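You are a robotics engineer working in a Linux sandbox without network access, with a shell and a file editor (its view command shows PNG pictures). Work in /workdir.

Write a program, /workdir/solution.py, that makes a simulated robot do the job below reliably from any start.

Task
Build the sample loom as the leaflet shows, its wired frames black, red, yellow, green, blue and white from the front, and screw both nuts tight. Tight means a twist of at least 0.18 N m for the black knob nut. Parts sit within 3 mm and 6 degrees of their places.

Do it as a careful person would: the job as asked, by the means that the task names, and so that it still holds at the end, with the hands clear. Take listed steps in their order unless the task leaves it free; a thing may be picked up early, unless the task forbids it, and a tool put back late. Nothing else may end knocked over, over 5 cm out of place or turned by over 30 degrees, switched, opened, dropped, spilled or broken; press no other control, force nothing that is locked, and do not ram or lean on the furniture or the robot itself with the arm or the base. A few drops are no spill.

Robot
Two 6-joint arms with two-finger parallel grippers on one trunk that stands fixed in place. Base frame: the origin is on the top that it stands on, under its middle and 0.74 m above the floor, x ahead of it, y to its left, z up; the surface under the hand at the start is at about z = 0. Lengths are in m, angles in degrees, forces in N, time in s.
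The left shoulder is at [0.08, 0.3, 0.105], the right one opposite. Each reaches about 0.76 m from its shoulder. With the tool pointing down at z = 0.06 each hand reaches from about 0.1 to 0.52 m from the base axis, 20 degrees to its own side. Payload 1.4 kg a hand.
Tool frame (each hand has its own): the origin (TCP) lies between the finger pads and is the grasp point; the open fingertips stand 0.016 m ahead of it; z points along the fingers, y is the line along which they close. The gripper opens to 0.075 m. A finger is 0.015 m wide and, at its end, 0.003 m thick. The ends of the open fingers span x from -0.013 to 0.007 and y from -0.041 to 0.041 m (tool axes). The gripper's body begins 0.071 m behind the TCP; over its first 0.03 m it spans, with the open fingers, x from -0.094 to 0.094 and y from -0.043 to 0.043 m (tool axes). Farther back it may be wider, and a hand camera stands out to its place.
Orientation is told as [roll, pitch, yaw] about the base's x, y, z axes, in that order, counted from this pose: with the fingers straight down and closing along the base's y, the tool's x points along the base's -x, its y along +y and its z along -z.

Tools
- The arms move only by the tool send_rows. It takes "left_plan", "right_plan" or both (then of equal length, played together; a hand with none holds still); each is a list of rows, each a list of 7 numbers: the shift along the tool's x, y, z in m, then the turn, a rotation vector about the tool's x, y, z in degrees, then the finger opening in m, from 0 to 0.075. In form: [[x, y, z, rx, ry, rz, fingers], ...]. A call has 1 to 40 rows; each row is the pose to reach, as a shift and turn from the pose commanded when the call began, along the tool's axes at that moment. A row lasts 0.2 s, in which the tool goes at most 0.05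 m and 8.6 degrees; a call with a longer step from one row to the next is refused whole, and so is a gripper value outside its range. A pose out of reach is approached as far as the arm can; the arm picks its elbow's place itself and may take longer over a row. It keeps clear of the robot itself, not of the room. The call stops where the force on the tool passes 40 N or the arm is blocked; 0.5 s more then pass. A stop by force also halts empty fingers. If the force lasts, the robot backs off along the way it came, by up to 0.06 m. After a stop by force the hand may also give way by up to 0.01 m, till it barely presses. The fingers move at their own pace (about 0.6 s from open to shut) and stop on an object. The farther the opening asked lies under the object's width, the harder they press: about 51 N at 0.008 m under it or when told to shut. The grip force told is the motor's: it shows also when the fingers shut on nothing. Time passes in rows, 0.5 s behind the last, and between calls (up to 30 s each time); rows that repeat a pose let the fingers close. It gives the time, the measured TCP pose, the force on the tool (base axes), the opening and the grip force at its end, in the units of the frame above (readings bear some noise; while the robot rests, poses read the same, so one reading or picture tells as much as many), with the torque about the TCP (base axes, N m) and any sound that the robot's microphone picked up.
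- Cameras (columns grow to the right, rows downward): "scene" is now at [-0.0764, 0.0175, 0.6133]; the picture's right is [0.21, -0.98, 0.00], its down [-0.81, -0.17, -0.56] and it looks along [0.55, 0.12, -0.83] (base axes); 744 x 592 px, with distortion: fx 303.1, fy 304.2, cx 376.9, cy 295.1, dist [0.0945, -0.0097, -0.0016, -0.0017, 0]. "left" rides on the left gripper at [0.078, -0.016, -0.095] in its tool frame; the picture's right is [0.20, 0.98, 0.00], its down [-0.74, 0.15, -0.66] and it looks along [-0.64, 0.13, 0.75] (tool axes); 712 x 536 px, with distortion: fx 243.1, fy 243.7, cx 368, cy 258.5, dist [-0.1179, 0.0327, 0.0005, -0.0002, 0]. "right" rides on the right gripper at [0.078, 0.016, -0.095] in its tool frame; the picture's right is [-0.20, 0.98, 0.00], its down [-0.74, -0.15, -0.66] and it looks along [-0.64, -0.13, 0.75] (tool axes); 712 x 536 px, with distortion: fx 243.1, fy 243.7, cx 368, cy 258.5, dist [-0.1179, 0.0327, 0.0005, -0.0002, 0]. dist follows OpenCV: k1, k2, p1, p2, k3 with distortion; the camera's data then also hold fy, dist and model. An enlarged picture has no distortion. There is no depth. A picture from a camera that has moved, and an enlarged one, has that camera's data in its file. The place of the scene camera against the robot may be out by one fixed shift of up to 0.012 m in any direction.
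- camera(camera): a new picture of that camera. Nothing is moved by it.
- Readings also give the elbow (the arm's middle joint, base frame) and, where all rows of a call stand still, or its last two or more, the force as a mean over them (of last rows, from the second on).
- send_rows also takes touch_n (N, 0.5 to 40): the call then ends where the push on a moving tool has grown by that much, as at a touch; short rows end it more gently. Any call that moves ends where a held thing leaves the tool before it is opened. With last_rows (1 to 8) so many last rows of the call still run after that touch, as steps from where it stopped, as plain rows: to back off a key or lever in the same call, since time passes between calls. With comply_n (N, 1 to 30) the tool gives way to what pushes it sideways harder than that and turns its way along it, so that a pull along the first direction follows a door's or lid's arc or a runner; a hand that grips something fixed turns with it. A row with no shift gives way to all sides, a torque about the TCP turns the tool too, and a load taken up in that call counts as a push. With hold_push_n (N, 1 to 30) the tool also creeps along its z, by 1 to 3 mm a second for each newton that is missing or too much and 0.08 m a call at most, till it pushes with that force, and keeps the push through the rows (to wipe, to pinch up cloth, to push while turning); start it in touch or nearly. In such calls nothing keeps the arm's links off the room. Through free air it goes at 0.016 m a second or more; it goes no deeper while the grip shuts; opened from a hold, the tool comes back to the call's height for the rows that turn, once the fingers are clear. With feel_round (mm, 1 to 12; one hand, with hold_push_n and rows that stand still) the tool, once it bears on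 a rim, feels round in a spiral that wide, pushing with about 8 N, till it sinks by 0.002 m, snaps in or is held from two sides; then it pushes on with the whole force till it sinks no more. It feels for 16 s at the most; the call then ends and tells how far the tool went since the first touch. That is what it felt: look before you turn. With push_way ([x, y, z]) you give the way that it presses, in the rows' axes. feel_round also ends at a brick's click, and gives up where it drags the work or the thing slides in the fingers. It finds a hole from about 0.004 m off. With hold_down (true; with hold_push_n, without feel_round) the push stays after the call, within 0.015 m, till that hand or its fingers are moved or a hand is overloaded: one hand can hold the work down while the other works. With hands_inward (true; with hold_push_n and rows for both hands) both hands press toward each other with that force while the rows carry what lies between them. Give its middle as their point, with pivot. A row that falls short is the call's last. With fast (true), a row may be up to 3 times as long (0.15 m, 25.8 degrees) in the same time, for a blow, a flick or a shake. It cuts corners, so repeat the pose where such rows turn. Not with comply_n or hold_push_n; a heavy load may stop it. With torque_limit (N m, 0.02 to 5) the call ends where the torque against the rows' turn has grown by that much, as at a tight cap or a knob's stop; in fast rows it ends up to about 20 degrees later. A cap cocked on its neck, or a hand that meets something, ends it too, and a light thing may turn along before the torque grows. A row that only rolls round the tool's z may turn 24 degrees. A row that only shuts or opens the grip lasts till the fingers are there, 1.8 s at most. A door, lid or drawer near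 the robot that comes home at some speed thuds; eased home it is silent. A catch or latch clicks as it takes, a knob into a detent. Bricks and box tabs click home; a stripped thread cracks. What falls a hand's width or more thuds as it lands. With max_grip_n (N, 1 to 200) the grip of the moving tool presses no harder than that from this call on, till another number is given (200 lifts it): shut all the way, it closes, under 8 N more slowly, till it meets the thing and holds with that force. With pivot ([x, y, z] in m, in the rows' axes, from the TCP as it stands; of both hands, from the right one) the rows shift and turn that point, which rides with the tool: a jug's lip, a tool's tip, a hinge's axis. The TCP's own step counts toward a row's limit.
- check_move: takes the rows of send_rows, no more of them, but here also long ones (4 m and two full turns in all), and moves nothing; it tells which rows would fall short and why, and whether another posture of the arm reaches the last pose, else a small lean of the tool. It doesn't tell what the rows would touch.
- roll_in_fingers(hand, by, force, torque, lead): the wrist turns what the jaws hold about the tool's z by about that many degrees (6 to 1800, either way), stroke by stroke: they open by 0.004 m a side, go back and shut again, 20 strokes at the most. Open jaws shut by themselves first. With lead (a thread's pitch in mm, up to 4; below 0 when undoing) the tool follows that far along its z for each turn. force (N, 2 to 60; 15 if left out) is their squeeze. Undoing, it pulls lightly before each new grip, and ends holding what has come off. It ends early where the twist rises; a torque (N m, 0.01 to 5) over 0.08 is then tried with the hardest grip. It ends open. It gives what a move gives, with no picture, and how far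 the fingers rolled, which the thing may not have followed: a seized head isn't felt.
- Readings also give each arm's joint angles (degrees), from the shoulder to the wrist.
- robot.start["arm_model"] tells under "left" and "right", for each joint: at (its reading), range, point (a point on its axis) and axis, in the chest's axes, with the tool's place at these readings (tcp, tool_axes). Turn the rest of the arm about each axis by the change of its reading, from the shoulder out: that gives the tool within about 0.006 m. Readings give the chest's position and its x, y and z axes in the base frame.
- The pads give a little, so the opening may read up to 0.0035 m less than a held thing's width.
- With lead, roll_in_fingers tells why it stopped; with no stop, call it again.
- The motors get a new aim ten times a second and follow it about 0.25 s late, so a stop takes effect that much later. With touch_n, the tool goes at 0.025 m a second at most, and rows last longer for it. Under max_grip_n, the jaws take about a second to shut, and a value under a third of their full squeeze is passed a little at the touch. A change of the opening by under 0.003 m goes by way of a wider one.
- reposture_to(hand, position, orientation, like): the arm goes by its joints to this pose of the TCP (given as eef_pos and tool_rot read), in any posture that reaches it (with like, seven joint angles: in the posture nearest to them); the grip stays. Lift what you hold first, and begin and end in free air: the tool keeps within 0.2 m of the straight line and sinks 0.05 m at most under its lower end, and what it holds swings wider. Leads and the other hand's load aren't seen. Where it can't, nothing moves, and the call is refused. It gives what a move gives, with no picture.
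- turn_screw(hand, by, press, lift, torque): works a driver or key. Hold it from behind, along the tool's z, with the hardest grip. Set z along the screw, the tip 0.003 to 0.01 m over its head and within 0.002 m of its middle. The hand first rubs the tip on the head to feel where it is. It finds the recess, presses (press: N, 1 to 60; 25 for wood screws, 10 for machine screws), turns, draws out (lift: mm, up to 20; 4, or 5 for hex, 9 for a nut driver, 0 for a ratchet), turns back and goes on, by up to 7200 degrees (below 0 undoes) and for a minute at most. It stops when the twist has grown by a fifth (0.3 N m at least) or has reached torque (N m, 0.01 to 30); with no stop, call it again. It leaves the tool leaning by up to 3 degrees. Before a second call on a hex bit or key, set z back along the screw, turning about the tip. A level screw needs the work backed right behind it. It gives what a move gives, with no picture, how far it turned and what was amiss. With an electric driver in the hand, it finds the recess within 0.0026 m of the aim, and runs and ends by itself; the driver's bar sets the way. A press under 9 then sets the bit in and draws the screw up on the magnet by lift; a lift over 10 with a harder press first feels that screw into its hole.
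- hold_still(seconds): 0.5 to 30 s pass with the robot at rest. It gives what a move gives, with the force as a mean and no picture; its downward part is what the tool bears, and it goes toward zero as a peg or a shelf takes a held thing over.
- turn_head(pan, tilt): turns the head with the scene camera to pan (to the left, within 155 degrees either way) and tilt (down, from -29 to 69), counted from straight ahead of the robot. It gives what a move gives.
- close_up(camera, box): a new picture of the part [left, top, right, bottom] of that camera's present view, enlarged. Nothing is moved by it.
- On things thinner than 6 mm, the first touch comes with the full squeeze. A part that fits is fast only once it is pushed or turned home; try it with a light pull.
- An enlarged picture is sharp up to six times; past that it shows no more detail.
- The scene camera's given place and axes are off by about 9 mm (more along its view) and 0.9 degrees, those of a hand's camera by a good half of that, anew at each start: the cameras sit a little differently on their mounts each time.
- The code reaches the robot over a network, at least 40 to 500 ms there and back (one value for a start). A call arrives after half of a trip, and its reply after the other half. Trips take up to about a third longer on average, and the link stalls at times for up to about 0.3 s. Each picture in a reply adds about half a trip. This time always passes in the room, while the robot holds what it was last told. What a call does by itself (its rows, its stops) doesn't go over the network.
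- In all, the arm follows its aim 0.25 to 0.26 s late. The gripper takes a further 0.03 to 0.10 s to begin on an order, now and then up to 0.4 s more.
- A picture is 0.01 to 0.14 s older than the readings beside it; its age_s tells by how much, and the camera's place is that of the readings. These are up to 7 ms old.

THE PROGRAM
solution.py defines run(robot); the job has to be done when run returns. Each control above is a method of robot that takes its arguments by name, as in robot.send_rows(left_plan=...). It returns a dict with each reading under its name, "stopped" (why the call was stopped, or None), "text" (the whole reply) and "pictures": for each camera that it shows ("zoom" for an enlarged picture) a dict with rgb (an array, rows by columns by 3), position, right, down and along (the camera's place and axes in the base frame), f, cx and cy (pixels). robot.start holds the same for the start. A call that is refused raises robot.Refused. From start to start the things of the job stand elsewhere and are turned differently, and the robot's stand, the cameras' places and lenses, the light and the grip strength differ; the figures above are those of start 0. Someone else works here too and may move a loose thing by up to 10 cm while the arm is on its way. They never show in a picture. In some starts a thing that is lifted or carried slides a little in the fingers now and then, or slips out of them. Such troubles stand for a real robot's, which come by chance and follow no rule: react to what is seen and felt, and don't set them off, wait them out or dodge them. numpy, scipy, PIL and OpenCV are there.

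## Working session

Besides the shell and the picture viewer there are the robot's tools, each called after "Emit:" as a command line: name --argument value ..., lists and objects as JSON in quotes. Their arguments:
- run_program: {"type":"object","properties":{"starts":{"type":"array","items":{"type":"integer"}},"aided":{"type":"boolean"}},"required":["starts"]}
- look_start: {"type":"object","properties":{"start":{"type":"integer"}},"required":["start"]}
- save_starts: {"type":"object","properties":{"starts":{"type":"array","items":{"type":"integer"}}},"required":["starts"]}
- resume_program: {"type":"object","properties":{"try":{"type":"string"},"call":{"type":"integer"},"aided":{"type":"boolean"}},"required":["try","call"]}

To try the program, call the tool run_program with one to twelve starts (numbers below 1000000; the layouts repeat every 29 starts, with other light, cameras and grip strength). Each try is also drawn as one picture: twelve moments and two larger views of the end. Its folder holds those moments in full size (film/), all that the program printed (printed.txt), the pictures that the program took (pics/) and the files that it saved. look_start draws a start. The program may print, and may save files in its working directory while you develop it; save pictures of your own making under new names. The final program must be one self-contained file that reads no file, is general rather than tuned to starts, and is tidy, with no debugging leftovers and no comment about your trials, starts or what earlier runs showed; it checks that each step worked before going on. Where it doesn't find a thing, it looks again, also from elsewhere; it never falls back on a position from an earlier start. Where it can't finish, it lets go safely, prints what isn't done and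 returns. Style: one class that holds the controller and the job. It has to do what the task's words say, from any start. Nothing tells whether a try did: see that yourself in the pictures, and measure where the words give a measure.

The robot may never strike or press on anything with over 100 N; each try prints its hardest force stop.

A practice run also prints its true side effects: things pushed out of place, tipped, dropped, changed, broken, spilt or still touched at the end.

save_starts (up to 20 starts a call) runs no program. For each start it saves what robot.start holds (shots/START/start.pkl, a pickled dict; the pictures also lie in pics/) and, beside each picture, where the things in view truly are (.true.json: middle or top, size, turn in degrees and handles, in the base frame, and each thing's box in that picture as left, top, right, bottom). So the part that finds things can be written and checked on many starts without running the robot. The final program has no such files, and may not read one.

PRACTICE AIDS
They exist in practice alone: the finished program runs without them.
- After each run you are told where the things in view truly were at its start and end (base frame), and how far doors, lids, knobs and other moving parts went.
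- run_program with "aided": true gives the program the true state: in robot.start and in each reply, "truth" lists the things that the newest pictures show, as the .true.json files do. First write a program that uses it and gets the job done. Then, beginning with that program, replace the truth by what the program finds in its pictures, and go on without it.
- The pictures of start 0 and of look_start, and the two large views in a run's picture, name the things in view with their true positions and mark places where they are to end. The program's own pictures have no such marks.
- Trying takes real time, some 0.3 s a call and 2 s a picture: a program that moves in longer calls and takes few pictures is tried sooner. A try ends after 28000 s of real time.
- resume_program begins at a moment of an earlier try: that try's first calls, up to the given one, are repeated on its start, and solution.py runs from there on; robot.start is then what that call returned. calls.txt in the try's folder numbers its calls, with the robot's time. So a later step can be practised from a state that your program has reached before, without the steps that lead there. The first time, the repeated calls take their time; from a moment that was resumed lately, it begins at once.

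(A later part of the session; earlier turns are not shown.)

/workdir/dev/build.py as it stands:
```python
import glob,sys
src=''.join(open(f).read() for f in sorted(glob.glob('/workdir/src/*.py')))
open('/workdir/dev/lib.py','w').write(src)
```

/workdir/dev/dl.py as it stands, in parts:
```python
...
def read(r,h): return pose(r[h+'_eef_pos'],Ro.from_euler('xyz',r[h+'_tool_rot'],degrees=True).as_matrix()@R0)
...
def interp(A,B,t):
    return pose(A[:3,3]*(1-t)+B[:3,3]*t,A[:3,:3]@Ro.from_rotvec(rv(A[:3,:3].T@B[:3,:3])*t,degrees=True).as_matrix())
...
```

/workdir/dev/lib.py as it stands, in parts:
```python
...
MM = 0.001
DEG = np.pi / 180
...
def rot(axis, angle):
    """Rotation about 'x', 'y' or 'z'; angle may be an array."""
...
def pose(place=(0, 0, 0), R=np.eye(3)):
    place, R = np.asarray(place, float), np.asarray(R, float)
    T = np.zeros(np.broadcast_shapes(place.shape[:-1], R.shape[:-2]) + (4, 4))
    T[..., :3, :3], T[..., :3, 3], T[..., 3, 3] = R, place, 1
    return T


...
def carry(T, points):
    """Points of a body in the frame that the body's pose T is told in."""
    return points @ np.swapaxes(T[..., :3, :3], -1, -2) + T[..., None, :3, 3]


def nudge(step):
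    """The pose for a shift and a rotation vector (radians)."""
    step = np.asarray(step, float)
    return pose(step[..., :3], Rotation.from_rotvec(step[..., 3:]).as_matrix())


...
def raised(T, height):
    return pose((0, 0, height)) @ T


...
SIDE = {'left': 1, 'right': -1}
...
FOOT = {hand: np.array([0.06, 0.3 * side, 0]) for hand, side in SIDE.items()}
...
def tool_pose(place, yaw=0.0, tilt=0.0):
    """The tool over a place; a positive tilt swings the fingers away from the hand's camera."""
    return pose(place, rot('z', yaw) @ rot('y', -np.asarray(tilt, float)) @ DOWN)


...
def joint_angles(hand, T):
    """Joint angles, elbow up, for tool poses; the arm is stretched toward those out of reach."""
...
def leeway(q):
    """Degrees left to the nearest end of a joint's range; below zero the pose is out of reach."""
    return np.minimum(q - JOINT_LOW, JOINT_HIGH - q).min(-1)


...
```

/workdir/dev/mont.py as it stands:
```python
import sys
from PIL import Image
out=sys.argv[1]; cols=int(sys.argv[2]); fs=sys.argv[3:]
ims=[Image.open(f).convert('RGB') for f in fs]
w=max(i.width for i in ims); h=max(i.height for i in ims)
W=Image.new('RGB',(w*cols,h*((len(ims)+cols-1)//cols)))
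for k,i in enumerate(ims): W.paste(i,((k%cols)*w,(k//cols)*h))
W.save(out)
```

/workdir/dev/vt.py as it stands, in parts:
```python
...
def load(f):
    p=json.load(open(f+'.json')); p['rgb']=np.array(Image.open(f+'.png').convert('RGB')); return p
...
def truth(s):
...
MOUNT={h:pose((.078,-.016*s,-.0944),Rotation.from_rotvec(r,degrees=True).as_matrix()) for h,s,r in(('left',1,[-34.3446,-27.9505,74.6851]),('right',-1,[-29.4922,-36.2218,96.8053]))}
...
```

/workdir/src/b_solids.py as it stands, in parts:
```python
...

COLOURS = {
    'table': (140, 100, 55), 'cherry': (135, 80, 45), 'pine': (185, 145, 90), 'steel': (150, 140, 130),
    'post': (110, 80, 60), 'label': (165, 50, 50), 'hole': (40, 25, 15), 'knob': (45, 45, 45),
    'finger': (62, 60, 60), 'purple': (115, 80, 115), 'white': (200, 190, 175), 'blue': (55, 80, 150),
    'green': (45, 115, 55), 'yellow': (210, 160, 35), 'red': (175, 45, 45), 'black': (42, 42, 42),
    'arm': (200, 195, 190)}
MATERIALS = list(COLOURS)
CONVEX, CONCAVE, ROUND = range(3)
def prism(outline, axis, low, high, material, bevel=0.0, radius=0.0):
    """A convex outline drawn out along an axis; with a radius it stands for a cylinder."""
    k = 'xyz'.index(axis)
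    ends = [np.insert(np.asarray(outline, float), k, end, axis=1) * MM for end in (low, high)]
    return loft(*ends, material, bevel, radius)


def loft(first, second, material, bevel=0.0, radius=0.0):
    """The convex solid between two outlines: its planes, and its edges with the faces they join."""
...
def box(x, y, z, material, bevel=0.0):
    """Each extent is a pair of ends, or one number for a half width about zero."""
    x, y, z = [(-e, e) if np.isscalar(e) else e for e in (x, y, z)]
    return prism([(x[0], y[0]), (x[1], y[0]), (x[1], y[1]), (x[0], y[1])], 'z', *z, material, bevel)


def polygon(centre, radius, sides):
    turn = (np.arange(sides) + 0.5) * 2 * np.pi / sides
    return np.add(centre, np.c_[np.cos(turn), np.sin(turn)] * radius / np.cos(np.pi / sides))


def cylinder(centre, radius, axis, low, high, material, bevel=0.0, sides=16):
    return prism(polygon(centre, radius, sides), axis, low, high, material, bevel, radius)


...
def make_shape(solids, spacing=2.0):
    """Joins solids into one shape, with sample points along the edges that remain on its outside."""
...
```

View /workdir/dev/a.png

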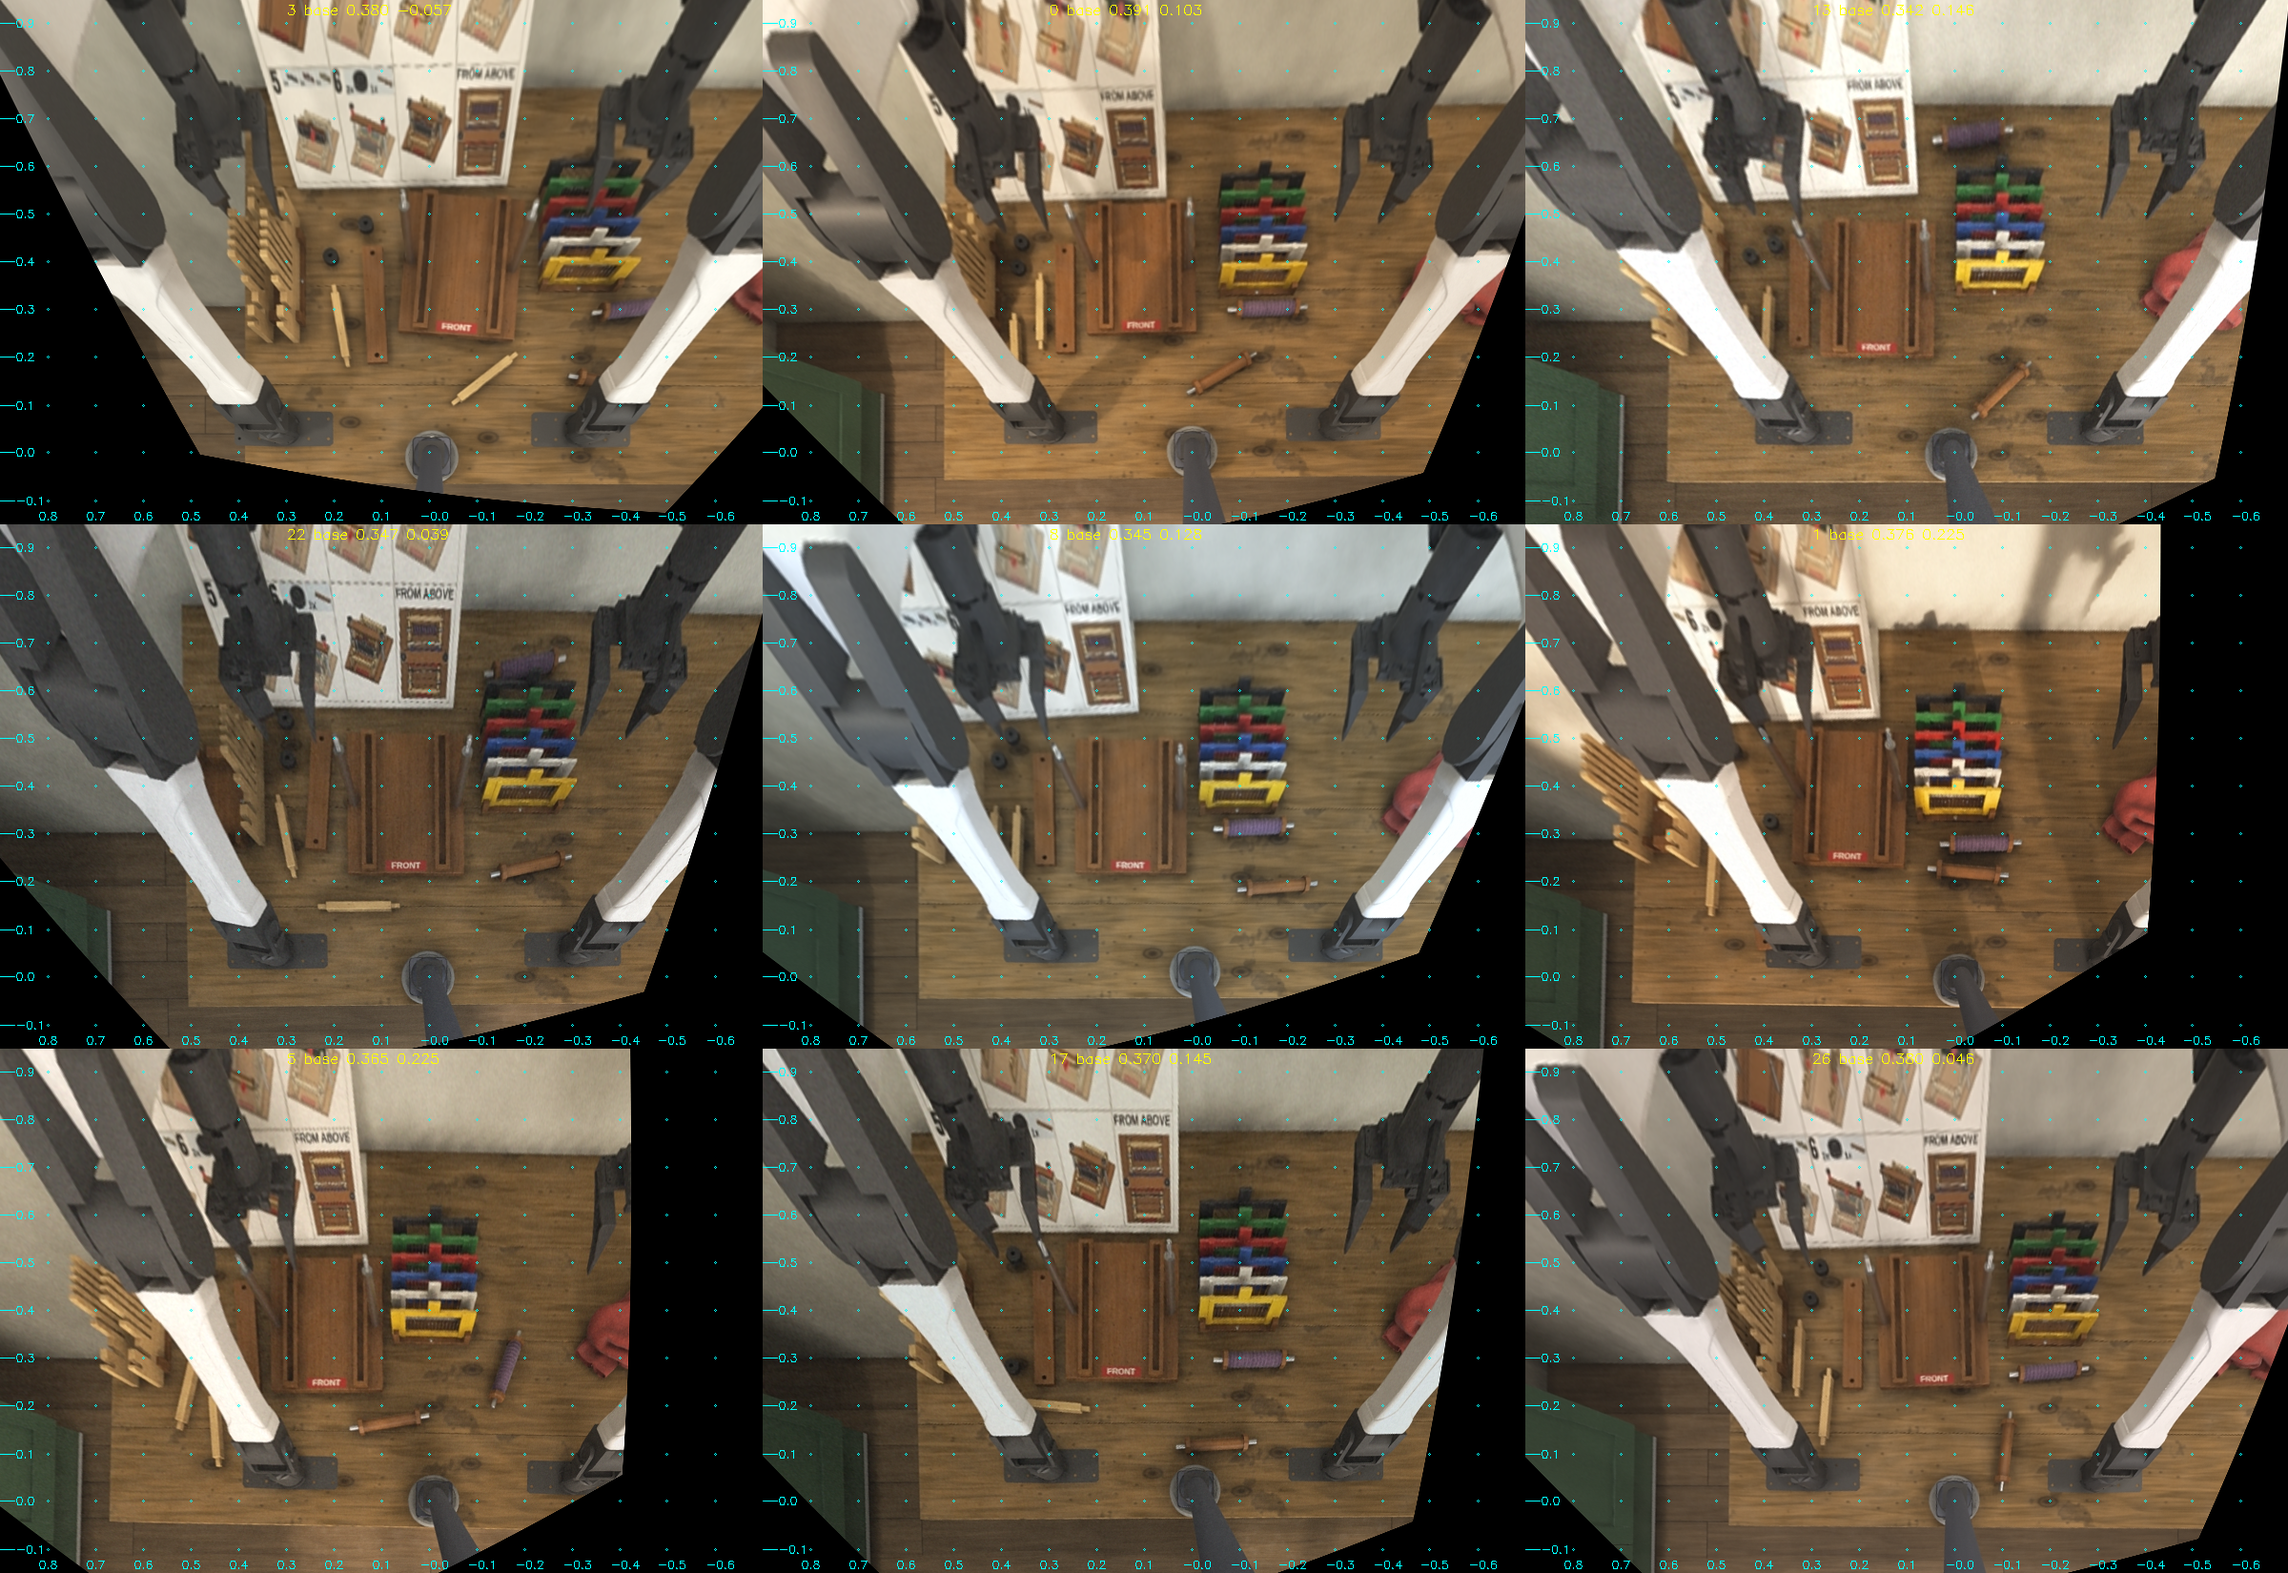

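```bash
cd /workdir/dev && cat > h2.py <<'EOF'
from ba import *
import dl
_,mounts=pickle.load(open('fing.pkl','rb'))
e=[e for e in pickle.load(open(f'/workdir/runs/009_start3/log.pkl','rb')) if e['kind']=='pic'][0];p=e['pic']
C=dl.read(e['r'],'left')@nudge(np.r_[.0005,-.0005,0,np.array([-.61,.06,-3.6])*DEG])@mounts[3,'left']
ray=lambda u,v:C[:3,:3]@[(u-p['cx'])/p['f'],(v-p['cy'])/p['f'],1]
for u,v in((294,208),(532,211)):
    r=ray(u,v);X=C[:3,3]+r*(.006-C[2,3])/r[2];print(X)
r=ray(514,381);print(C[:3,3]+r*(X[1]-C[1,3])/r[1])
print([ (s,round(truth(s)[-2][1][0,3],3)) for s in range(29)])
EOF
python h2.py; cat /workdir/runs/009_start3/calls.txt | head; python mont.py a.png 2 /workdir/runs/007_start3/pics/0{20,23,26,29}_zoom.png /workdir/runs/007_start3/pics/034_right.png /workdir/runs/006_start3/pics/060_zoom.png
```

```text
[ 0.5486 -0.1481  0.006 ]
[0.5367 0.2705 0.006 ]
[0.6784 0.2705 0.2636]
[(0, np.float64(0.44)), (1, np.float64(0.44)), (2, np.float64(0.44)), (3, np.float64(0.44)), (4, np.float64(0.44)), (5, np.float64(0.44)), (6, np.float64(0.44)), (7, np.float64(0.44)), (8, np.float64(0.44)), (9, np.float64(0.44)), (10, np.float64(0.44)), (11, np.float64(0.44)), (12, np.float64(0.44)), (13, np.float64(0.44)), (14, np.float64(0.44)), (15, np.float64(0.44)), (16, np.float64(0.44)), (17, np.float64(0.44)), (18, np.float64(0.44)), (19, np.float64(0.44)), (20, np.float64(0.44)), (21, np.float64(0.44)), (22, np.float64(0.44)), (23, np.float64(0.44)), (24, np.float64(0.44)), (25, np.float64(0.44)), (26, np.float64(0.44)), (27, np.float64(0.44)), (28, np.float64(0.44))]
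1 1.2 s send_rows
2 2.7 s send_rows
3 4.3 s send_rows
4 5.2 s reposture_to
5 5.3 s close_up
6 5.5 s close_up
7 5.7 s close_up
8 6.6 s send_rows
9 6.8 s close_up
10 7.7 s send_rows
```

View /workdir/dev/a.png

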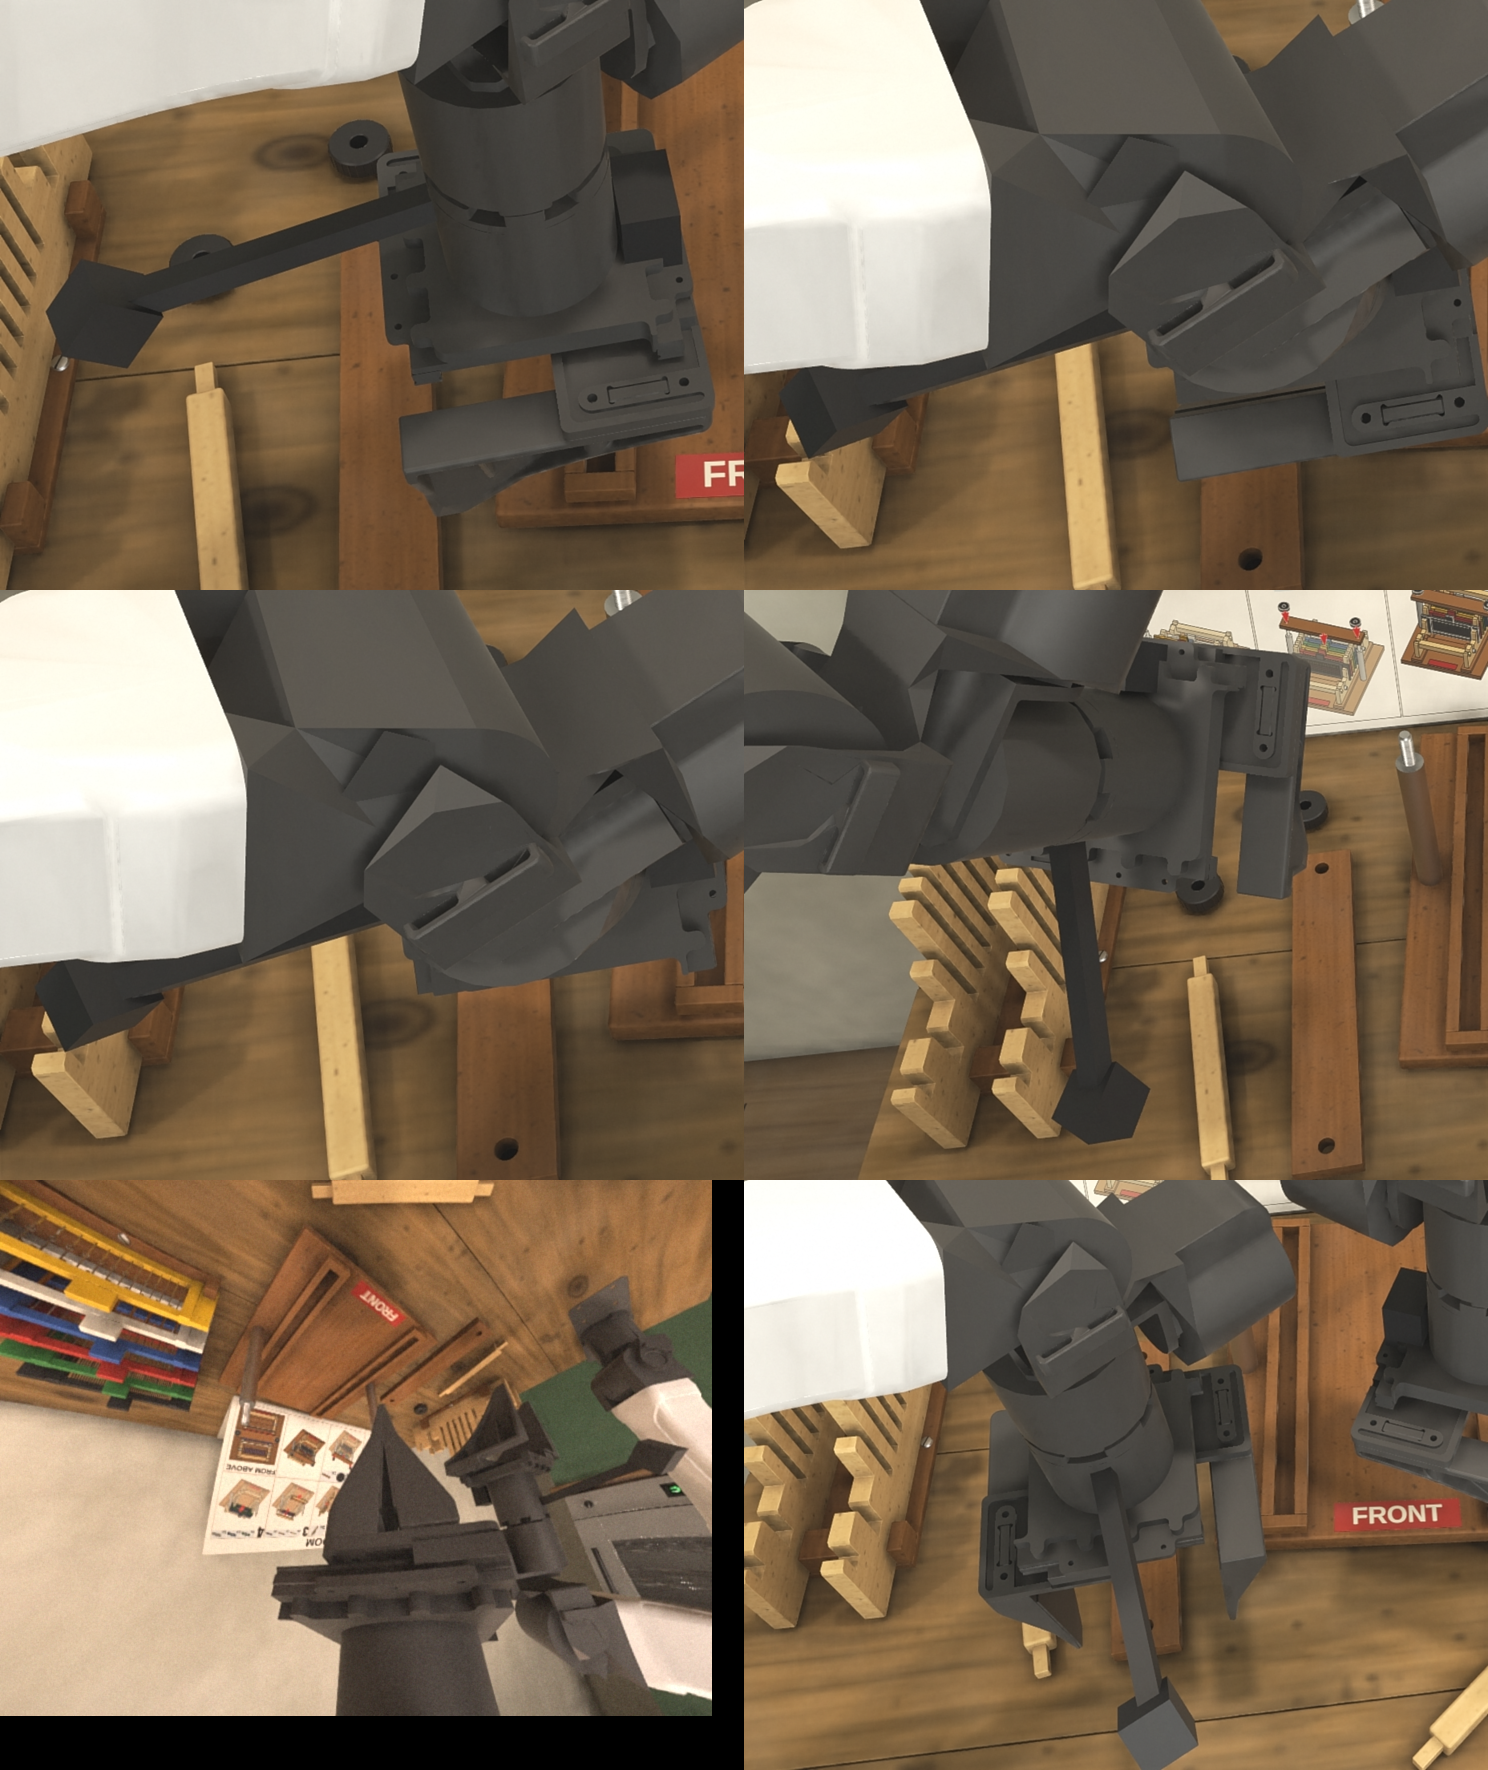

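```bash
cd /workdir && python - <<'EOF'
s=open('src/b_solids.py').read()
a=s.index("COLOURS = {");b=s.index("MATERIALS =")
s=s[:a]+"""COLOURS = {
    'table': (140, 100, 55), 'cherry': (145, 90, 48), 'pine': (235, 178, 98), 'steel': (200, 175, 135),
    'post': (160, 118, 78), 'label': (200, 70, 52), 'hole': (45, 33, 22), 'knob': (68, 60, 47),
    'finger': (85, 74, 58), 'purple': (140, 100, 105), 'white': (235, 205, 158), 'blue': (72, 88, 115),
    'green': (82, 120, 60), 'yellow': (250, 180, 42), 'red': (178, 62, 48), 'black': (68, 60, 47),
    'paper': (255, 240, 200)}
"""+s[b:]
open('src/b_solids.py','w').write(s)
EOF
cat > src/c_kit.py <<'EOF'


# ---------------------------------------------------------------- the kit and the hands, in millimetres

FRAMES = ('black', 'red', 'yellow', 'green', 'blue', 'white')
SLOTS = (-42, -24, -8, 8, 24, 42)
RACK_SLOTS = np.arange(6) * 35 - 87.5
STAND_SLOTS = (-26, 26)
GROOVE, STUD = 71, 101
BOTH = (1, -1)


def draw_base():
    solids = [box(137, 115, (0, 16), 'cherry', 2), box((-132.5, -112), 40, (16, 16.1), 'label')]
    for side in BOTH:
        y, post = side * GROOVE, (0, side * STUD)
        solids += [box(124.5, (y + s * 6.5, y + s * 14.3), (16, 26), 'cherry') for s in BOTH]
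        solids += [box((s * 124.5, s * 132.7), (y - 14.3, y + 14.3), (16, 26), 'cherry') for s in BOTH]
        solids += [cylinder(post, 8.5, 'z', 16, 131.2, 'post'), cylinder(post, 8.5, 'z', 131.2, 131.3, 'steel'),
                   cylinder(post, 3.8, 'z', 131.3, 155, 'steel', 0.4, 12)]
    return solids


def draw_side():
    def column(a, b, top, chamfer=(0, 0)):
        right = [(b, top - 1.7), (b - 1.7, top)] if chamfer[1] else [(b, top)]
        left = [(a + 1.7, top), (a, top - 1.7)] if chamfer[0] else [(a, top)]
        return np.array([(a, 0), (b, 0), *right, *left])

    tooth = (1, 1)
    half = [column(4.65, 11.35, 30), column(11.35, 20.65, 115, tooth), column(20.65, 27.35, 30),
            column(27.35, 38.65, 115, tooth), column(38.65, 45.35, 30), column(45.35, 56, 82, tooth),
            column(56, 74.7, 52, (0, 1)), column(74.7, 85.3, 30), column(85.3, 106.7, 64, tooth),
            column(106.7, 115.3, 48), column(115.3, 124, 64, tooth)]
    outlines = [column(-4.65, 4.65, 115, tooth)] + [outline * [s, 1] for outline in half for s in BOTH]
    return [prism(outline, 'y', -6, 6, 'pine', 0.2) for outline in outlines]


def draw_frame(colour):
    solids = [box(3, 54, (0, 10), colour, 0.6), box(3, 54, (52, 62), colour, 0.6), box(3, 11, (62, 82), colour, 0.6)]
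    for s in BOTH:
        solids += [box(5, (s * 54, s * 64), (0, 62), colour, 0.8), box(3, (s * 64, s * 81), (0, 62), colour, 0.6)]
    return solids


def draw_beam(material, radius):
    solids = [cylinder((0, 0), radius, 'y', -54, 54, material)]
    for s in BOTH:
        solids += [prism(polygon((0, 0), 16, 8), 'y', s * 54, s * 62.3, 'cherry'),
                   cylinder((0, 0), 4.5, 'y', s * 62.3, s * 82.6, 'steel', sides=12)]
    return solids


def draw_rack():
    ends = np.c_[np.r_[-103.4, RACK_SLOTS + 3.5], np.r_[RACK_SLOTS - 3.5, 103.4]]
    return [box(103.4, 79, (0, 6), 'cherry', 0.8)] + [
        box(x, (s * 67, s * 79), (6, 26), 'cherry', 0.8) for x in ends for s in BOTH]


def draw_stand():
    return [box(89.5, 44, (0, 6), 'cherry', 0.8)] + [
        box((s * 70, s * 89.5), y, (6, 26), 'cherry', 0.8) for y in ((-44, -33), (-19, 19), (33, 44)) for s in BOTH]


def make_kind(solids, hull, rest=0.0):
    """A shape with the boxes that enclose it and the height of its origin when it rests on the table."""
    shape = make_shape(solids)
    ends = np.array([[(-e, e) if np.isscalar(e) else sorted(e) for e in extents] for extents in hull]) * MM
    shape.middles, shape.halves, shape.rest = ends.mean(2), np.diff(ends)[..., 0] / 2, rest * MM
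    grids = [np.array(list(itertools.product(*[np.linspace(a, b, int((b - a) / 0.012) + 2) for a, b in extents])))
             for extents in ends]
    shape.balls = np.pad(np.vstack(grids), ((0, 0), (0, 1)))
    return shape


def make_kit():
    frame_hull = [(3, 81, (0, 62)), (3, 11, (62, 82))] + [(5, (s * 54, s * 64), (0, 62)) for s in BOTH]
    beam_ends = [(17, (s * 54, s * 62.3), 16) for s in BOTH] + [(5, 83, 5)]
    kit = {colour: make_kind(draw_frame(colour), frame_hull) for colour in FRAMES}
    kit['base'] = make_kind(draw_base(), [(137, 115, (0, 16))] + [extents for s in BOTH for extents in (
        (133, (s * 56, s * 86), (16, 26)), (8.5, (s * 92.5, s * 109.5), (16, 131)), (4, (s * 97, s * 105), (131, 155)))])
    kit['side'] = make_kind(draw_side(), [(124, 6, (0, 52)), (56, 6, (52, 82)), (38.7, 6, (82, 115))] + [
        ((s * 85, s * 124), 6, (52, 64)) for s in BOTH])
    kit['bar'] = make_kind([box(8, 64, 8, 'pine', 1.4)] + [box(4, (s * 64, s * 81), 4, 'pine', 0.3) for s in BOTH],
                           [(8, 64, 8), (4, 81, 4)], 8)
    kit['cloth'] = make_kind(draw_beam('cherry', 11.3), [(11, 54, 11)] + beam_ends, 16)
    kit['warp'] = make_kind(draw_beam('purple', 14), [(14, 54, 14)] + beam_ends, 16)
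    kit['rail'] = make_kind([box(20, 115, 6, 'cherry')] + [
        cylinder((0, s * STUD), 4.75, 'z', 6, 6.1, 'hole', sides=20) for s in BOTH], [(20, 115, 6)], 6)
    kit['nut'] = make_kind([cylinder((0, 0), 15, 'z', -8, 7.5, 'knob', 0.8, 32),
                            cylinder((0, 0), 4.3, 'z', 7.5, 7.6, 'hole')], [(14, 7, 8), (7, 14, 8), (11, 11, 8)], 8)
    kit['rack'] = make_kind(draw_rack(), [(104, 79, (0, 6))] + [(104, (s * 67, s * 79), (6, 26)) for s in BOTH])
    kit['stand'] = make_kind(draw_stand(), [(90, 44, (0, 6))] + [((s * 70, s * 90), 44, (6, 26)) for s in BOTH])
    kit['leaflet'] = make_kind([box((0, 1), 210, (0, 297), 'paper')], [((-3, 30), 213, (0, 300))])
    kit['mast'] = make_kind([cylinder((0, 0), 55, 'z', 0, 10, 'finger'), cylinder((0, 0), 24, 'z', 10, 400, 'finger')],
                            [(52, 52, (0, 15)), (36, 36, (15, 600))])
    kit['foot'] = make_kind([box(36, 100, (0, 8), 'finger'), cylinder((0, 0), 38, 'z', 8, 140, 'finger')],
                            [(38, 100, (0, 10)), (48, 48, (10, 160))])
    return kit


FINGER_LEVELS = (16, 2.5, -14.4, -46, -59)


def finger_section(z, wide):
    """A finger's far edge, near edge and thickness at a level of the tool's z; one of each pair is the wider."""
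    far = np.interp(-z, (-16, -2.5, 100), (-3.9, -16.5, -89.3) if wide else (-3.9, -15.2, -70.5))
    return far, 6.1 + (0.08 if wide else 0.11) * (16 - z), np.interp(-z, (-16, 14.4, 46, 59), (3.4, 6.5, 16.1, 19.8))


def draw_finger(hand, side, levels):
    rings = []
    for z in levels:
        far, near, thick = finger_section(z, side == SIDE[hand])
        rings.append(np.array([(far, 0, z), (near, 0, z), (near, side * thick, z), (far, side * thick, z)]) * MM)
    return [loft(a, b, 'finger', 0.3) for a, b in zip(rings, rings[1:])]


def draw_palm():
    return [box((-94, 15), 50, (-101, -66), 'finger'), cylinder((-44, 0), 34, 'z', -210, -101, 'finger')]


def hand_balls(mount, opening):
    """Balls (centre, radius) that fill the fingers, the gripper's body and its camera."""
    half, balls = opening / MM / 2, []
    for z in (14.5, 9, 3, -5, -14, -24, -35, -47, -58):
        far, near, thick = finger_section(z, True)
        for x in np.linspace(far + thick / 4, near - thick / 4, int((near - far) / (thick + 2)) + 2):
            balls += [(x, s * (half + thick / 2), z, thick / 2) for s in BOTH]
    breadth = max(43, half + 20) - 11
    balls += [(x, y, -78, 12) for x in np.linspace(-83, 2, 7) for y in np.linspace(-breadth, breadth, 6)]
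    balls += [(-44, 0, -112, 42), (-44, 0, -145, 38), (-44, 0, -180, 48), (-85, 0, -105, 20)]
    camera = mount[:3, 3] / MM - 12 * mount[:3, 2]
    balls += [(*camera, 20)] + [(*place, 9) for place in np.linspace(camera, (-15, 0, -135), 7)]
    return np.array(balls) * MM


def clearance(tools, balls, obstacles, table=True):
    """The least gap between the balls, carried by each tool pose, and the obstacles (shape, pose)."""
    points, radii = carry(tools, balls[:, :3]).astype('f4'), balls[:, 3].astype('f4')
    least = (points[..., 2] - radii).min(-1) if table else np.full(len(tools), 1.0, 'f4')
    low, high = points.min(1) - 0.06, points.max(1) + 0.06
    for shape, T in obstacles:
        middles, extents = carry(T, shape.middles), shape.halves @ np.abs(T[:3, :3].T)
        near = ((low[:, None] < middles + extents) & (high[:, None] > middles - extents)).all(-1)
        which = np.flatnonzero(near.any(1))
        if not len(which):
            continue
        local = T[:3, :3].T.astype('f4') @ np.swapaxes(points[which] - T[:3, 3].astype('f4'), 1, 2)
        for middle, half in zip(shape.middles[near.any(0)].astype('f4'), shape.halves[near.any(0)].astype('f4')):
            beyond = np.abs(local - middle[:, None]) - half[:, None]
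            distance = np.sqrt((np.maximum(beyond, 0) ** 2).sum(1)) + np.minimum(beyond.max(1), 0)
            least[which] = np.minimum(least[which], (distance - radii).min(1))
    return least
EOF
python dev/build.py; cd dev; cat > p1.py <<'EOF'
from vt import *
import sys
K=make_kit()
def grips(kind):
    """tool poses in the part frame"""
    out=[]
    tilts=np.arange(-40,51,5)
    if kind=='side': spots=[(x,0,z) for x in(-33,-16,0,16,33) for z in(100,80)];yaws=(0,180)
    elif kind in FRAMES: spots=[(0,y,z) for y,z in[(0,76),(0,68),(0,60)]+[(y,z) for y in(-40,-25,25,40) for z in (60,)]];yaws=(90,-90)
    elif kind=='bar': spots=[(0,y,None) for y in(-48,-32,-16,0,16,32,48)];yaws=(90,-90)
    elif kind in('cloth','warp'): spots=[(0,y,None) for y in(-34,-17,0,17,34)];yaws=(90,-90)
    elif kind=='rail': spots=[(0,y,None) for y in(-70,-50,-25,0,25,50,70)];yaws=(90,-90)
    else: spots=[(0,0,None)];yaws=range(-180,180,15)
    for x,y,z in spots:
      for yaw in yaws:
        for t in tilts:
          for roll in((-40,-30,-20,-10,0,10,20,30,40) if kind in('cloth','warp') else (0,)):
            T=tool_pose((0,0,0),yaw,t)
            if z is None:
                tip={'bar':-5,'cloth':-10,'warp':-10,'rail':-3.5,'nut':-5}[kind]
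                c=T[:3,:3]@[.001,0,.016];T[:3,3]=[x*MM-c[0]*.6,y*MM-c[1]*.6,tip*MM-c[2]+.005*abs(np.sin(t*DEG))]
            else: T[:3,3]=np.array([x,y,z])*MM
            out.append((pose(R=rot('y',roll))@T,x+y,z or 0,yaw,t,roll))
    return np.array([o[0] for o in out]),np.array([o[1:] for o in out])
W={'side':12,'bar':16,'cloth':23,'warp':28,'rail':40,'nut':30,**{c:6 for c in FRAMES}}
UP={'side':(25,22),'bar':(30,30),'cloth':(30,45),'warp':(30,45),'rail':(30,32),'nut':(30,18),**{c:(25,93) for c in FRAMES}}
tot={}
for s in map(int,sys.argv[1:]) if len(sys.argv)>1 else range(29):
    th=truth(s);base=th[0][1];rack=th[-2][1]
    if base[0,0]<0: base=base@pose(R=rot('z',180))
    B=[[k,T] for k,T in th]+[['leaflet',rack@pose((.103,.353,.003),rot('y',30))],['mast',np.eye(4)]]+[['foot',pose(f)] for f in FOOT.values()]
    steps=[('side',(0,-71,16)),('side',(0,71,16)),('bar',(111,0,68)),('bar',(-111,0,68)),('cloth',(-80,0,51)),('warp',(80,0,51))]+[(c,(SLOTS[FRAMES.index(c)],0,46)) for c in('green','blue','white','black','red','yellow')]+[('rail',(0,0,137)),('nut',(0,-101,151)),('nut',(0,101,151))]
    done=set();line=f'{s:2d} y{base[1,3]:5.2f}'
    for kind,seat in steps:
        seat=base@pose(np.array(seat)*MM);G,info=grips(kind);best=(-99,)
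        for i,b in enumerate(B):
            if b[0]!=kind or i in done: continue
            obs=[(K[k],T) for j,(k,T) in enumerate(B) if j!=i]
            syms=[pose(R=rot('z',a)@rot('y',r)) for a in(range(0,360,15) if kind=='nut' else(0,180)) for r in(range(-60,61,10) if kind in('cloth','warp') else(0,))]
            for h in SIDE:
                pick=b[1]@G;lw=np.minimum(leeway(joint_angles(h,pick)),leeway(joint_angles(h,raised(pick,UP[kind][0]*MM))))
                ok=np.flatnonzero(lw>0)
                if not len(ok): continue
                balls=hand_balls(MOUNT[h],(W[kind]+12)*MM)
                c=np.minimum(clearance(pick[ok],balls,obs,False),clearance(pick[ok],balls[balls[:,2]<-.02],[]));c=np.minimum(c,clearance(pick[ok],balls,[])+.004)
                ok=ok[c>.004]
                balls=hand_balls(MOUNT[h],(W[kind]+3)*MM)
                for sy in syms:
                    if not len(ok): continue
                    pl=seat@sy@G[ok];l2=np.minimum(lw[ok],np.minimum(leeway(joint_angles(h,pl)),leeway(joint_angles(h,raised(pl,UP[kind][1]*MM)))))
                    sc=np.minimum(l2,25)-np.abs(info[ok,3])*.05-np.abs(info[ok,0])*.02
                    k=np.flatnonzero((sc>best[0])&(l2>0))
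                    if not len(k): continue
                    c=clearance(pl[k],balls[balls[:,2]<-.02],obs);c2=clearance(pl[k],balls,obs)
                    k=k[(c>(.000 if kind in FRAMES else .004))&(c2>(0 if kind in FRAMES else .001 if kind!='nut' else -.001))]
                    if len(k): k=k[sc[k].argmax()];best=(sc[k],l2[k],h,i,info[ok[k]])
        if best[0]==-99: i=[i for i,b in enumerate(B) if b[0]==kind and i not in done][0];line+=f' {kind[:3]}:--------'
        else: i=best[3];line+=f' {kind[:3]}:{best[2][0]}{min(best[1],99):2.0f}/{best[4][3]:3.0f} '
        done.add(i);B[i][1]=seat
    print(line,flush=True)
EOF
time python p1.py
```

```text
 0 y 0.10 sid:l30/ 30  sid:l27/ 20  bar:l19/ 40  bar:l26/ 15  clo:r27/ 30  war:l32/ 20  gre:r25/ 50  blu:r19/ 50  whi:r 6/ 50  bla:r21/ 50  red:r25/ 45  yel:r27/ 50  rai:l28/ 45  nut:l28/ 30  nut:l26/ 25 
 1 y 0.23 sid:l29/ 25  sid:l30/ 35  bar:l14/-30  bar:l25/ 35  clo:l15/ 35  war:l26/ 15  gre:-------- blu:-------- whi:-------- bla:l 1/ 45  red:l 2/ 30  yel:l 2/ 30  rai:l13/-40  nut:l25/ 25  nut:l25/ 25 
 2 y 0.14 sid:l28/ 25  sid:l28/ 20  bar:l17/ 45  bar:l25/ 20  clo:r25/ 30  war:l25/ 15  gre:r20/ 50  blu:r11/ 50  whi:-------- bla:r26/ 50  red:r26/ 50  yel:r27/ 50  rai:l22/ 45  nut:l27/ 30  nut:l25/ 25 
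 3 y-0.06 sid:l25/ 40  sid:l30/ 30  bar:r27/ 40  bar:l27/ 20  clo:r16/ 20  war:r33/  5  gre:r 4/ 30  blu:r10/ 35  whi:r11/ 40  bla:-------- red:r14/ 30  yel:r12/ 35  rai:r26/ 40  nut:r25/ 40  nut:l26/ 30 
 4 y 0.15 sid:l28/ 25  sid:l28/ 20  bar:l22/ 45  bar:l25/ 15  clo:l26/ 35  war:l28/ 15  gre:r15/ 50  blu:r 2/ 50  whi:l 2/ 30  bla:r27/ 50  red:r26/ 50  yel:r23/ 50  rai:l22/ 40  nut:l28/ 30  nut:l25/ 25 
 5 y 0.23 sid:l26/ 25  sid:l26/ 30  bar:l17/-30  bar:l25/ 25  clo:l17/ 35  war:l28/ 15  gre:-------- blu:-------- whi:-------- bla:l 3/ 50  red:l 4/ 30  yel:l 3/ 30  rai:l14/ 45  nut:l25/ 25  nut:l25/ 25 
 6 y 0.10 sid:l30/ 30  sid:l27/ 20  bar:l25/ 40  bar:l26/ 15  clo:-------- war:l26/ 15  gre:r25/ 50  blu:r28/ 50  whi:r23/ 50  bla:r21/ 50  red:r26/ 45  yel:r26/ 45  rai:l26/ 40  nut:l28/ 30  nut:l25/ 25 
 7 y 0.03 sid:l30/ 35  sid:l31/ 25  bar:l16/ 40  bar:l25/ 15  clo:r26/ 25  war:l31/  5  gre:r15/ 45  blu:r24/ 45  whi:r27/ 50  bla:r13/ 45  red:r21/ 45  yel:r27/ 45  rai:r22/ 40  nut:l25/ 35  nut:l25/ 25 
 8 y 0.13 sid:l27/ 25  sid:l28/ 20  bar:l26/ 40  bar:l27/ 20  clo:r30/ 30  war:l30/ 15  gre:r26/ 45  blu:r26/ 50  whi:r25/ 50  bla:r26/ 50  red:r25/ 40  yel:r25/ 45  rai:l25/ 40  nut:l26/ 30  nut:l25/ 25 
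 9 y 0.04 sid:l29/ 35  sid:l25/ 20  bar:l25/ 40  bar:l26/ 15  clo:r27/ 25  war:l29/  5  gre:r15/ 45  blu:r24/ 45  whi:r27/ 50  bla:r13/ 45  red:r21/ 45  yel:r27/ 45  rai:l28/ 40  nut:l29/ 35  nut:l26/ 25 
10 y 0.10 sid:l31/ 30  sid:l27/ 20  bar:l19/ 40  bar:l28/ 20  clo:r28/ 30  war:l25/ 20  gre:r25/ 50  blu:r21/ 50  whi:r10/ 50  bla:r21/ 50  red:r26/ 45  yel:r28/ 50  rai:l21/ 40  nut:l26/ 30  nut:l26/ 25 
11 y 0.00 sid:l31/ 40  sid:l28/ 25  bar:l20/ 40  bar:l29/ 20  clo:r27/ 25  war:r26/  5  gre:r 9/ 35  blu:r15/ 45  whi:r17/ 45  bla:r 6/ 45  red:r14/ 35  yel:l23/ 50  rai:r26/ 40  nut:l27/ 35  nut:l26/ 30 
12 y 0.14 sid:l27/ 25  sid:l28/ 20  bar:l23/ 45  bar:l27/ 20  clo:l27/ 35  war:l25/ 15  gre:r17/ 50  blu:r 6/ 50  whi:l 2/ 30  bla:r27/ 50  red:r28/ 50  yel:r25/ 50  rai:l26/ 45  nut:l28/ 30  nut:l26/ 25 
13 y 0.15 sid:l29/ 25  sid:l28/ 20  bar:l23/ 35  bar:l25/ 20  clo:r26/ 30  war:-------- gre:r26/ 50  blu:r27/ 50  whi:r19/ 50  bla:r27/ 50  red:r28/ 45  yel:r26/ 45  rai:l27/ 45  nut:l25/ 30  nut:l28/ 30 
14 y 0.25 sid:l26/ 25  sid:l26/ 35  bar:l17/-30  bar:l22/ 30  clo:l14/ 30  war:l28/ 15  gre:-------- blu:-------- whi:-------- bla:-------- red:l 3/ 30  yel:l 2/ 30  rai:l11/ 45  nut:l26/ 25  nut:l27/ 30 
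15 y 0.08 sid:l27/ 30  sid:l27/ 20  bar:l25/ 35  bar:l27/ 15  clo:l25/ 25  war:l27/ 15  gre:r25/ 50  blu:r25/ 45  whi:r26/ 45  bla:r21/ 50  red:r26/ 40  yel:r30/ 45  rai:l26/ 40  nut:l26/ 30  nut:l25/ 25 
16 y 0.05 sid:l25/ 30  sid:l26/ 20  bar:l17/ 35  bar:-------- clo:r26/ 25  war:l31/  5  gre:r15/ 45  blu:r24/ 45  whi:r27/ 50  bla:r13/ 45  red:r21/ 45  yel:r27/ 45  rai:l24/ 45  nut:l26/ 30  nut:l25/ 25 
17 y 0.14 sid:l29/ 25  sid:l28/ 20  bar:l21/-35  bar:l26/ 25  clo:r26/ 30  war:l25/ 15  gre:r22/ 50  blu:r14/ 50  whi:l 2/ 30  bla:r27/ 50  red:r28/ 50  yel:r25/ 50  rai:l25/ 45  nut:l26/ 30  nut:l25/ 25 
18 y 0.05 sid:l28/ 35  sid:l30/ 25  bar:l23/ 40  bar:r40/ 30  clo:l26/ 25  war:r27/ 20  gre:r15/ 45  blu:r24/ 50  whi:r25/ 50  bla:r13/ 45  red:r21/ 45  yel:l26/ 45  rai:l25/ 40  nut:l28/ 35  nut:l26/ 25 
19 y 0.23 sid:l26/ 25  sid:l26/ 30  bar:l14/-30  bar:l25/ 35  clo:l15/ 30  war:l27/ 15  gre:-------- blu:-------- whi:-------- bla:l 1/ 45  red:l 2/ 30  yel:l 1/ 30  rai:l11/ 45  nut:l25/ 25  nut:l25/ 25 
20 y 0.04 sid:l30/ 35  sid:l25/ 20  bar:l25/ 40  bar:l26/ 15  clo:l26/ 25  war:r37/ 20  gre:r15/ 45  blu:r24/ 45  whi:r25/ 45  bla:r13/ 45  red:r21/ 45  yel:r27/ 45  rai:l25/ 40  nut:l25/ 30  nut:l26/ 25 
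21 y 0.07 sid:l27/ 30  sid:l26/ 20  bar:l24/ 40  bar:l26/ 15  clo:l28/ 30  war:l26/ 15  gre:r25/ 50  blu:r25/ 45  whi:r25/ 50  bla:r21/ 50  red:r25/ 40  yel:r27/ 45  rai:l26/ 40  nut:l26/ 30  nut:l25/ 25 
22 y 0.04 sid:l29/ 35  sid:l25/ 20  bar:r30/ 40  bar:l27/ 15  clo:l26/ 25  war:-------- gre:r15/ 45  blu:r24/ 45  whi:r25/ 45  bla:r13/ 45  red:r21/ 45  yel:r25/ 40  rai:l27/ 40  nut:l26/ 30  nut:l26/ 25 
23 y-0.01 sid:l30/ 45  sid:l26/ 25  bar:l20/ 40  bar:l31/ 20  clo:l27/ 25  war:r28/  5  gre:r 8/ 35  blu:r15/ 45  whi:r16/ 50  bla:r 6/ 45  red:r14/ 35  yel:r18/ 45  rai:l28/ 40  nut:l29/ 40  nut:l29/ 30 
24 y 0.34 sid:l30/ 40  sid:l28/ 50  bar:l 8/-25  bar:l17/ 15  clo:l 8/  5  war:l25/ 15  gre:-------- blu:-------- whi:-------- bla:-------- red:-------- yel:-------- rai:l 4/-30  nut:l26/ 25  nut:l26/ 25 
25 y 0.05 sid:l25/ 30  sid:l26/ 20  bar:l25/ 40  bar:l27/ 15  clo:l26/ 25  war:l30/ 20  gre:r15/ 45  blu:r24/ 45  whi:r26/ 45  bla:r13/ 45  red:r21/ 45  yel:r27/ 45  rai:l22/ 45  nut:l26/ 30  nut:l26/ 25 
26 y 0.05 sid:l28/ 35  sid:l30/ 25  bar:l24/ 40  bar:l25/ 15  clo:l25/ 25  war:r33/ 20  gre:r15/ 45  blu:r24/ 50  whi:r27/ 50  bla:r13/ 45  red:r21/ 45  yel:r26/ 45  rai:l25/ 40  nut:l28/ 35  nut:l26/ 25 
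27 y 0.05 sid:l25/ 30  sid:l25/ 20  bar:l24/ 45  bar:l25/ 15  clo:r25/ 25  war:l28/  5  gre:r15/ 45  blu:r24/ 45  whi:r27/ 50  bla:r13/ 45  red:r21/ 45  yel:r27/ 45  rai:l30/ 45  nut:l27/ 35  nut:l25/ 25 
28 y 0.15 sid:l28/ 25  sid:l28/ 20  bar:l24/ 40  bar:l26/ 20  clo:r27/ 30  war:l32/ 20  gre:r25/ 50  blu:r18/ 50  whi:r 6/ 50  bla:r27/ 50  red:r25/ 45  yel:r25/ 50  rai:l14/ 40  nut:l32/ 30  nut:l25/ 25 
real	0m22.472s
user	0m22.538s
sys	0m0.208s
```

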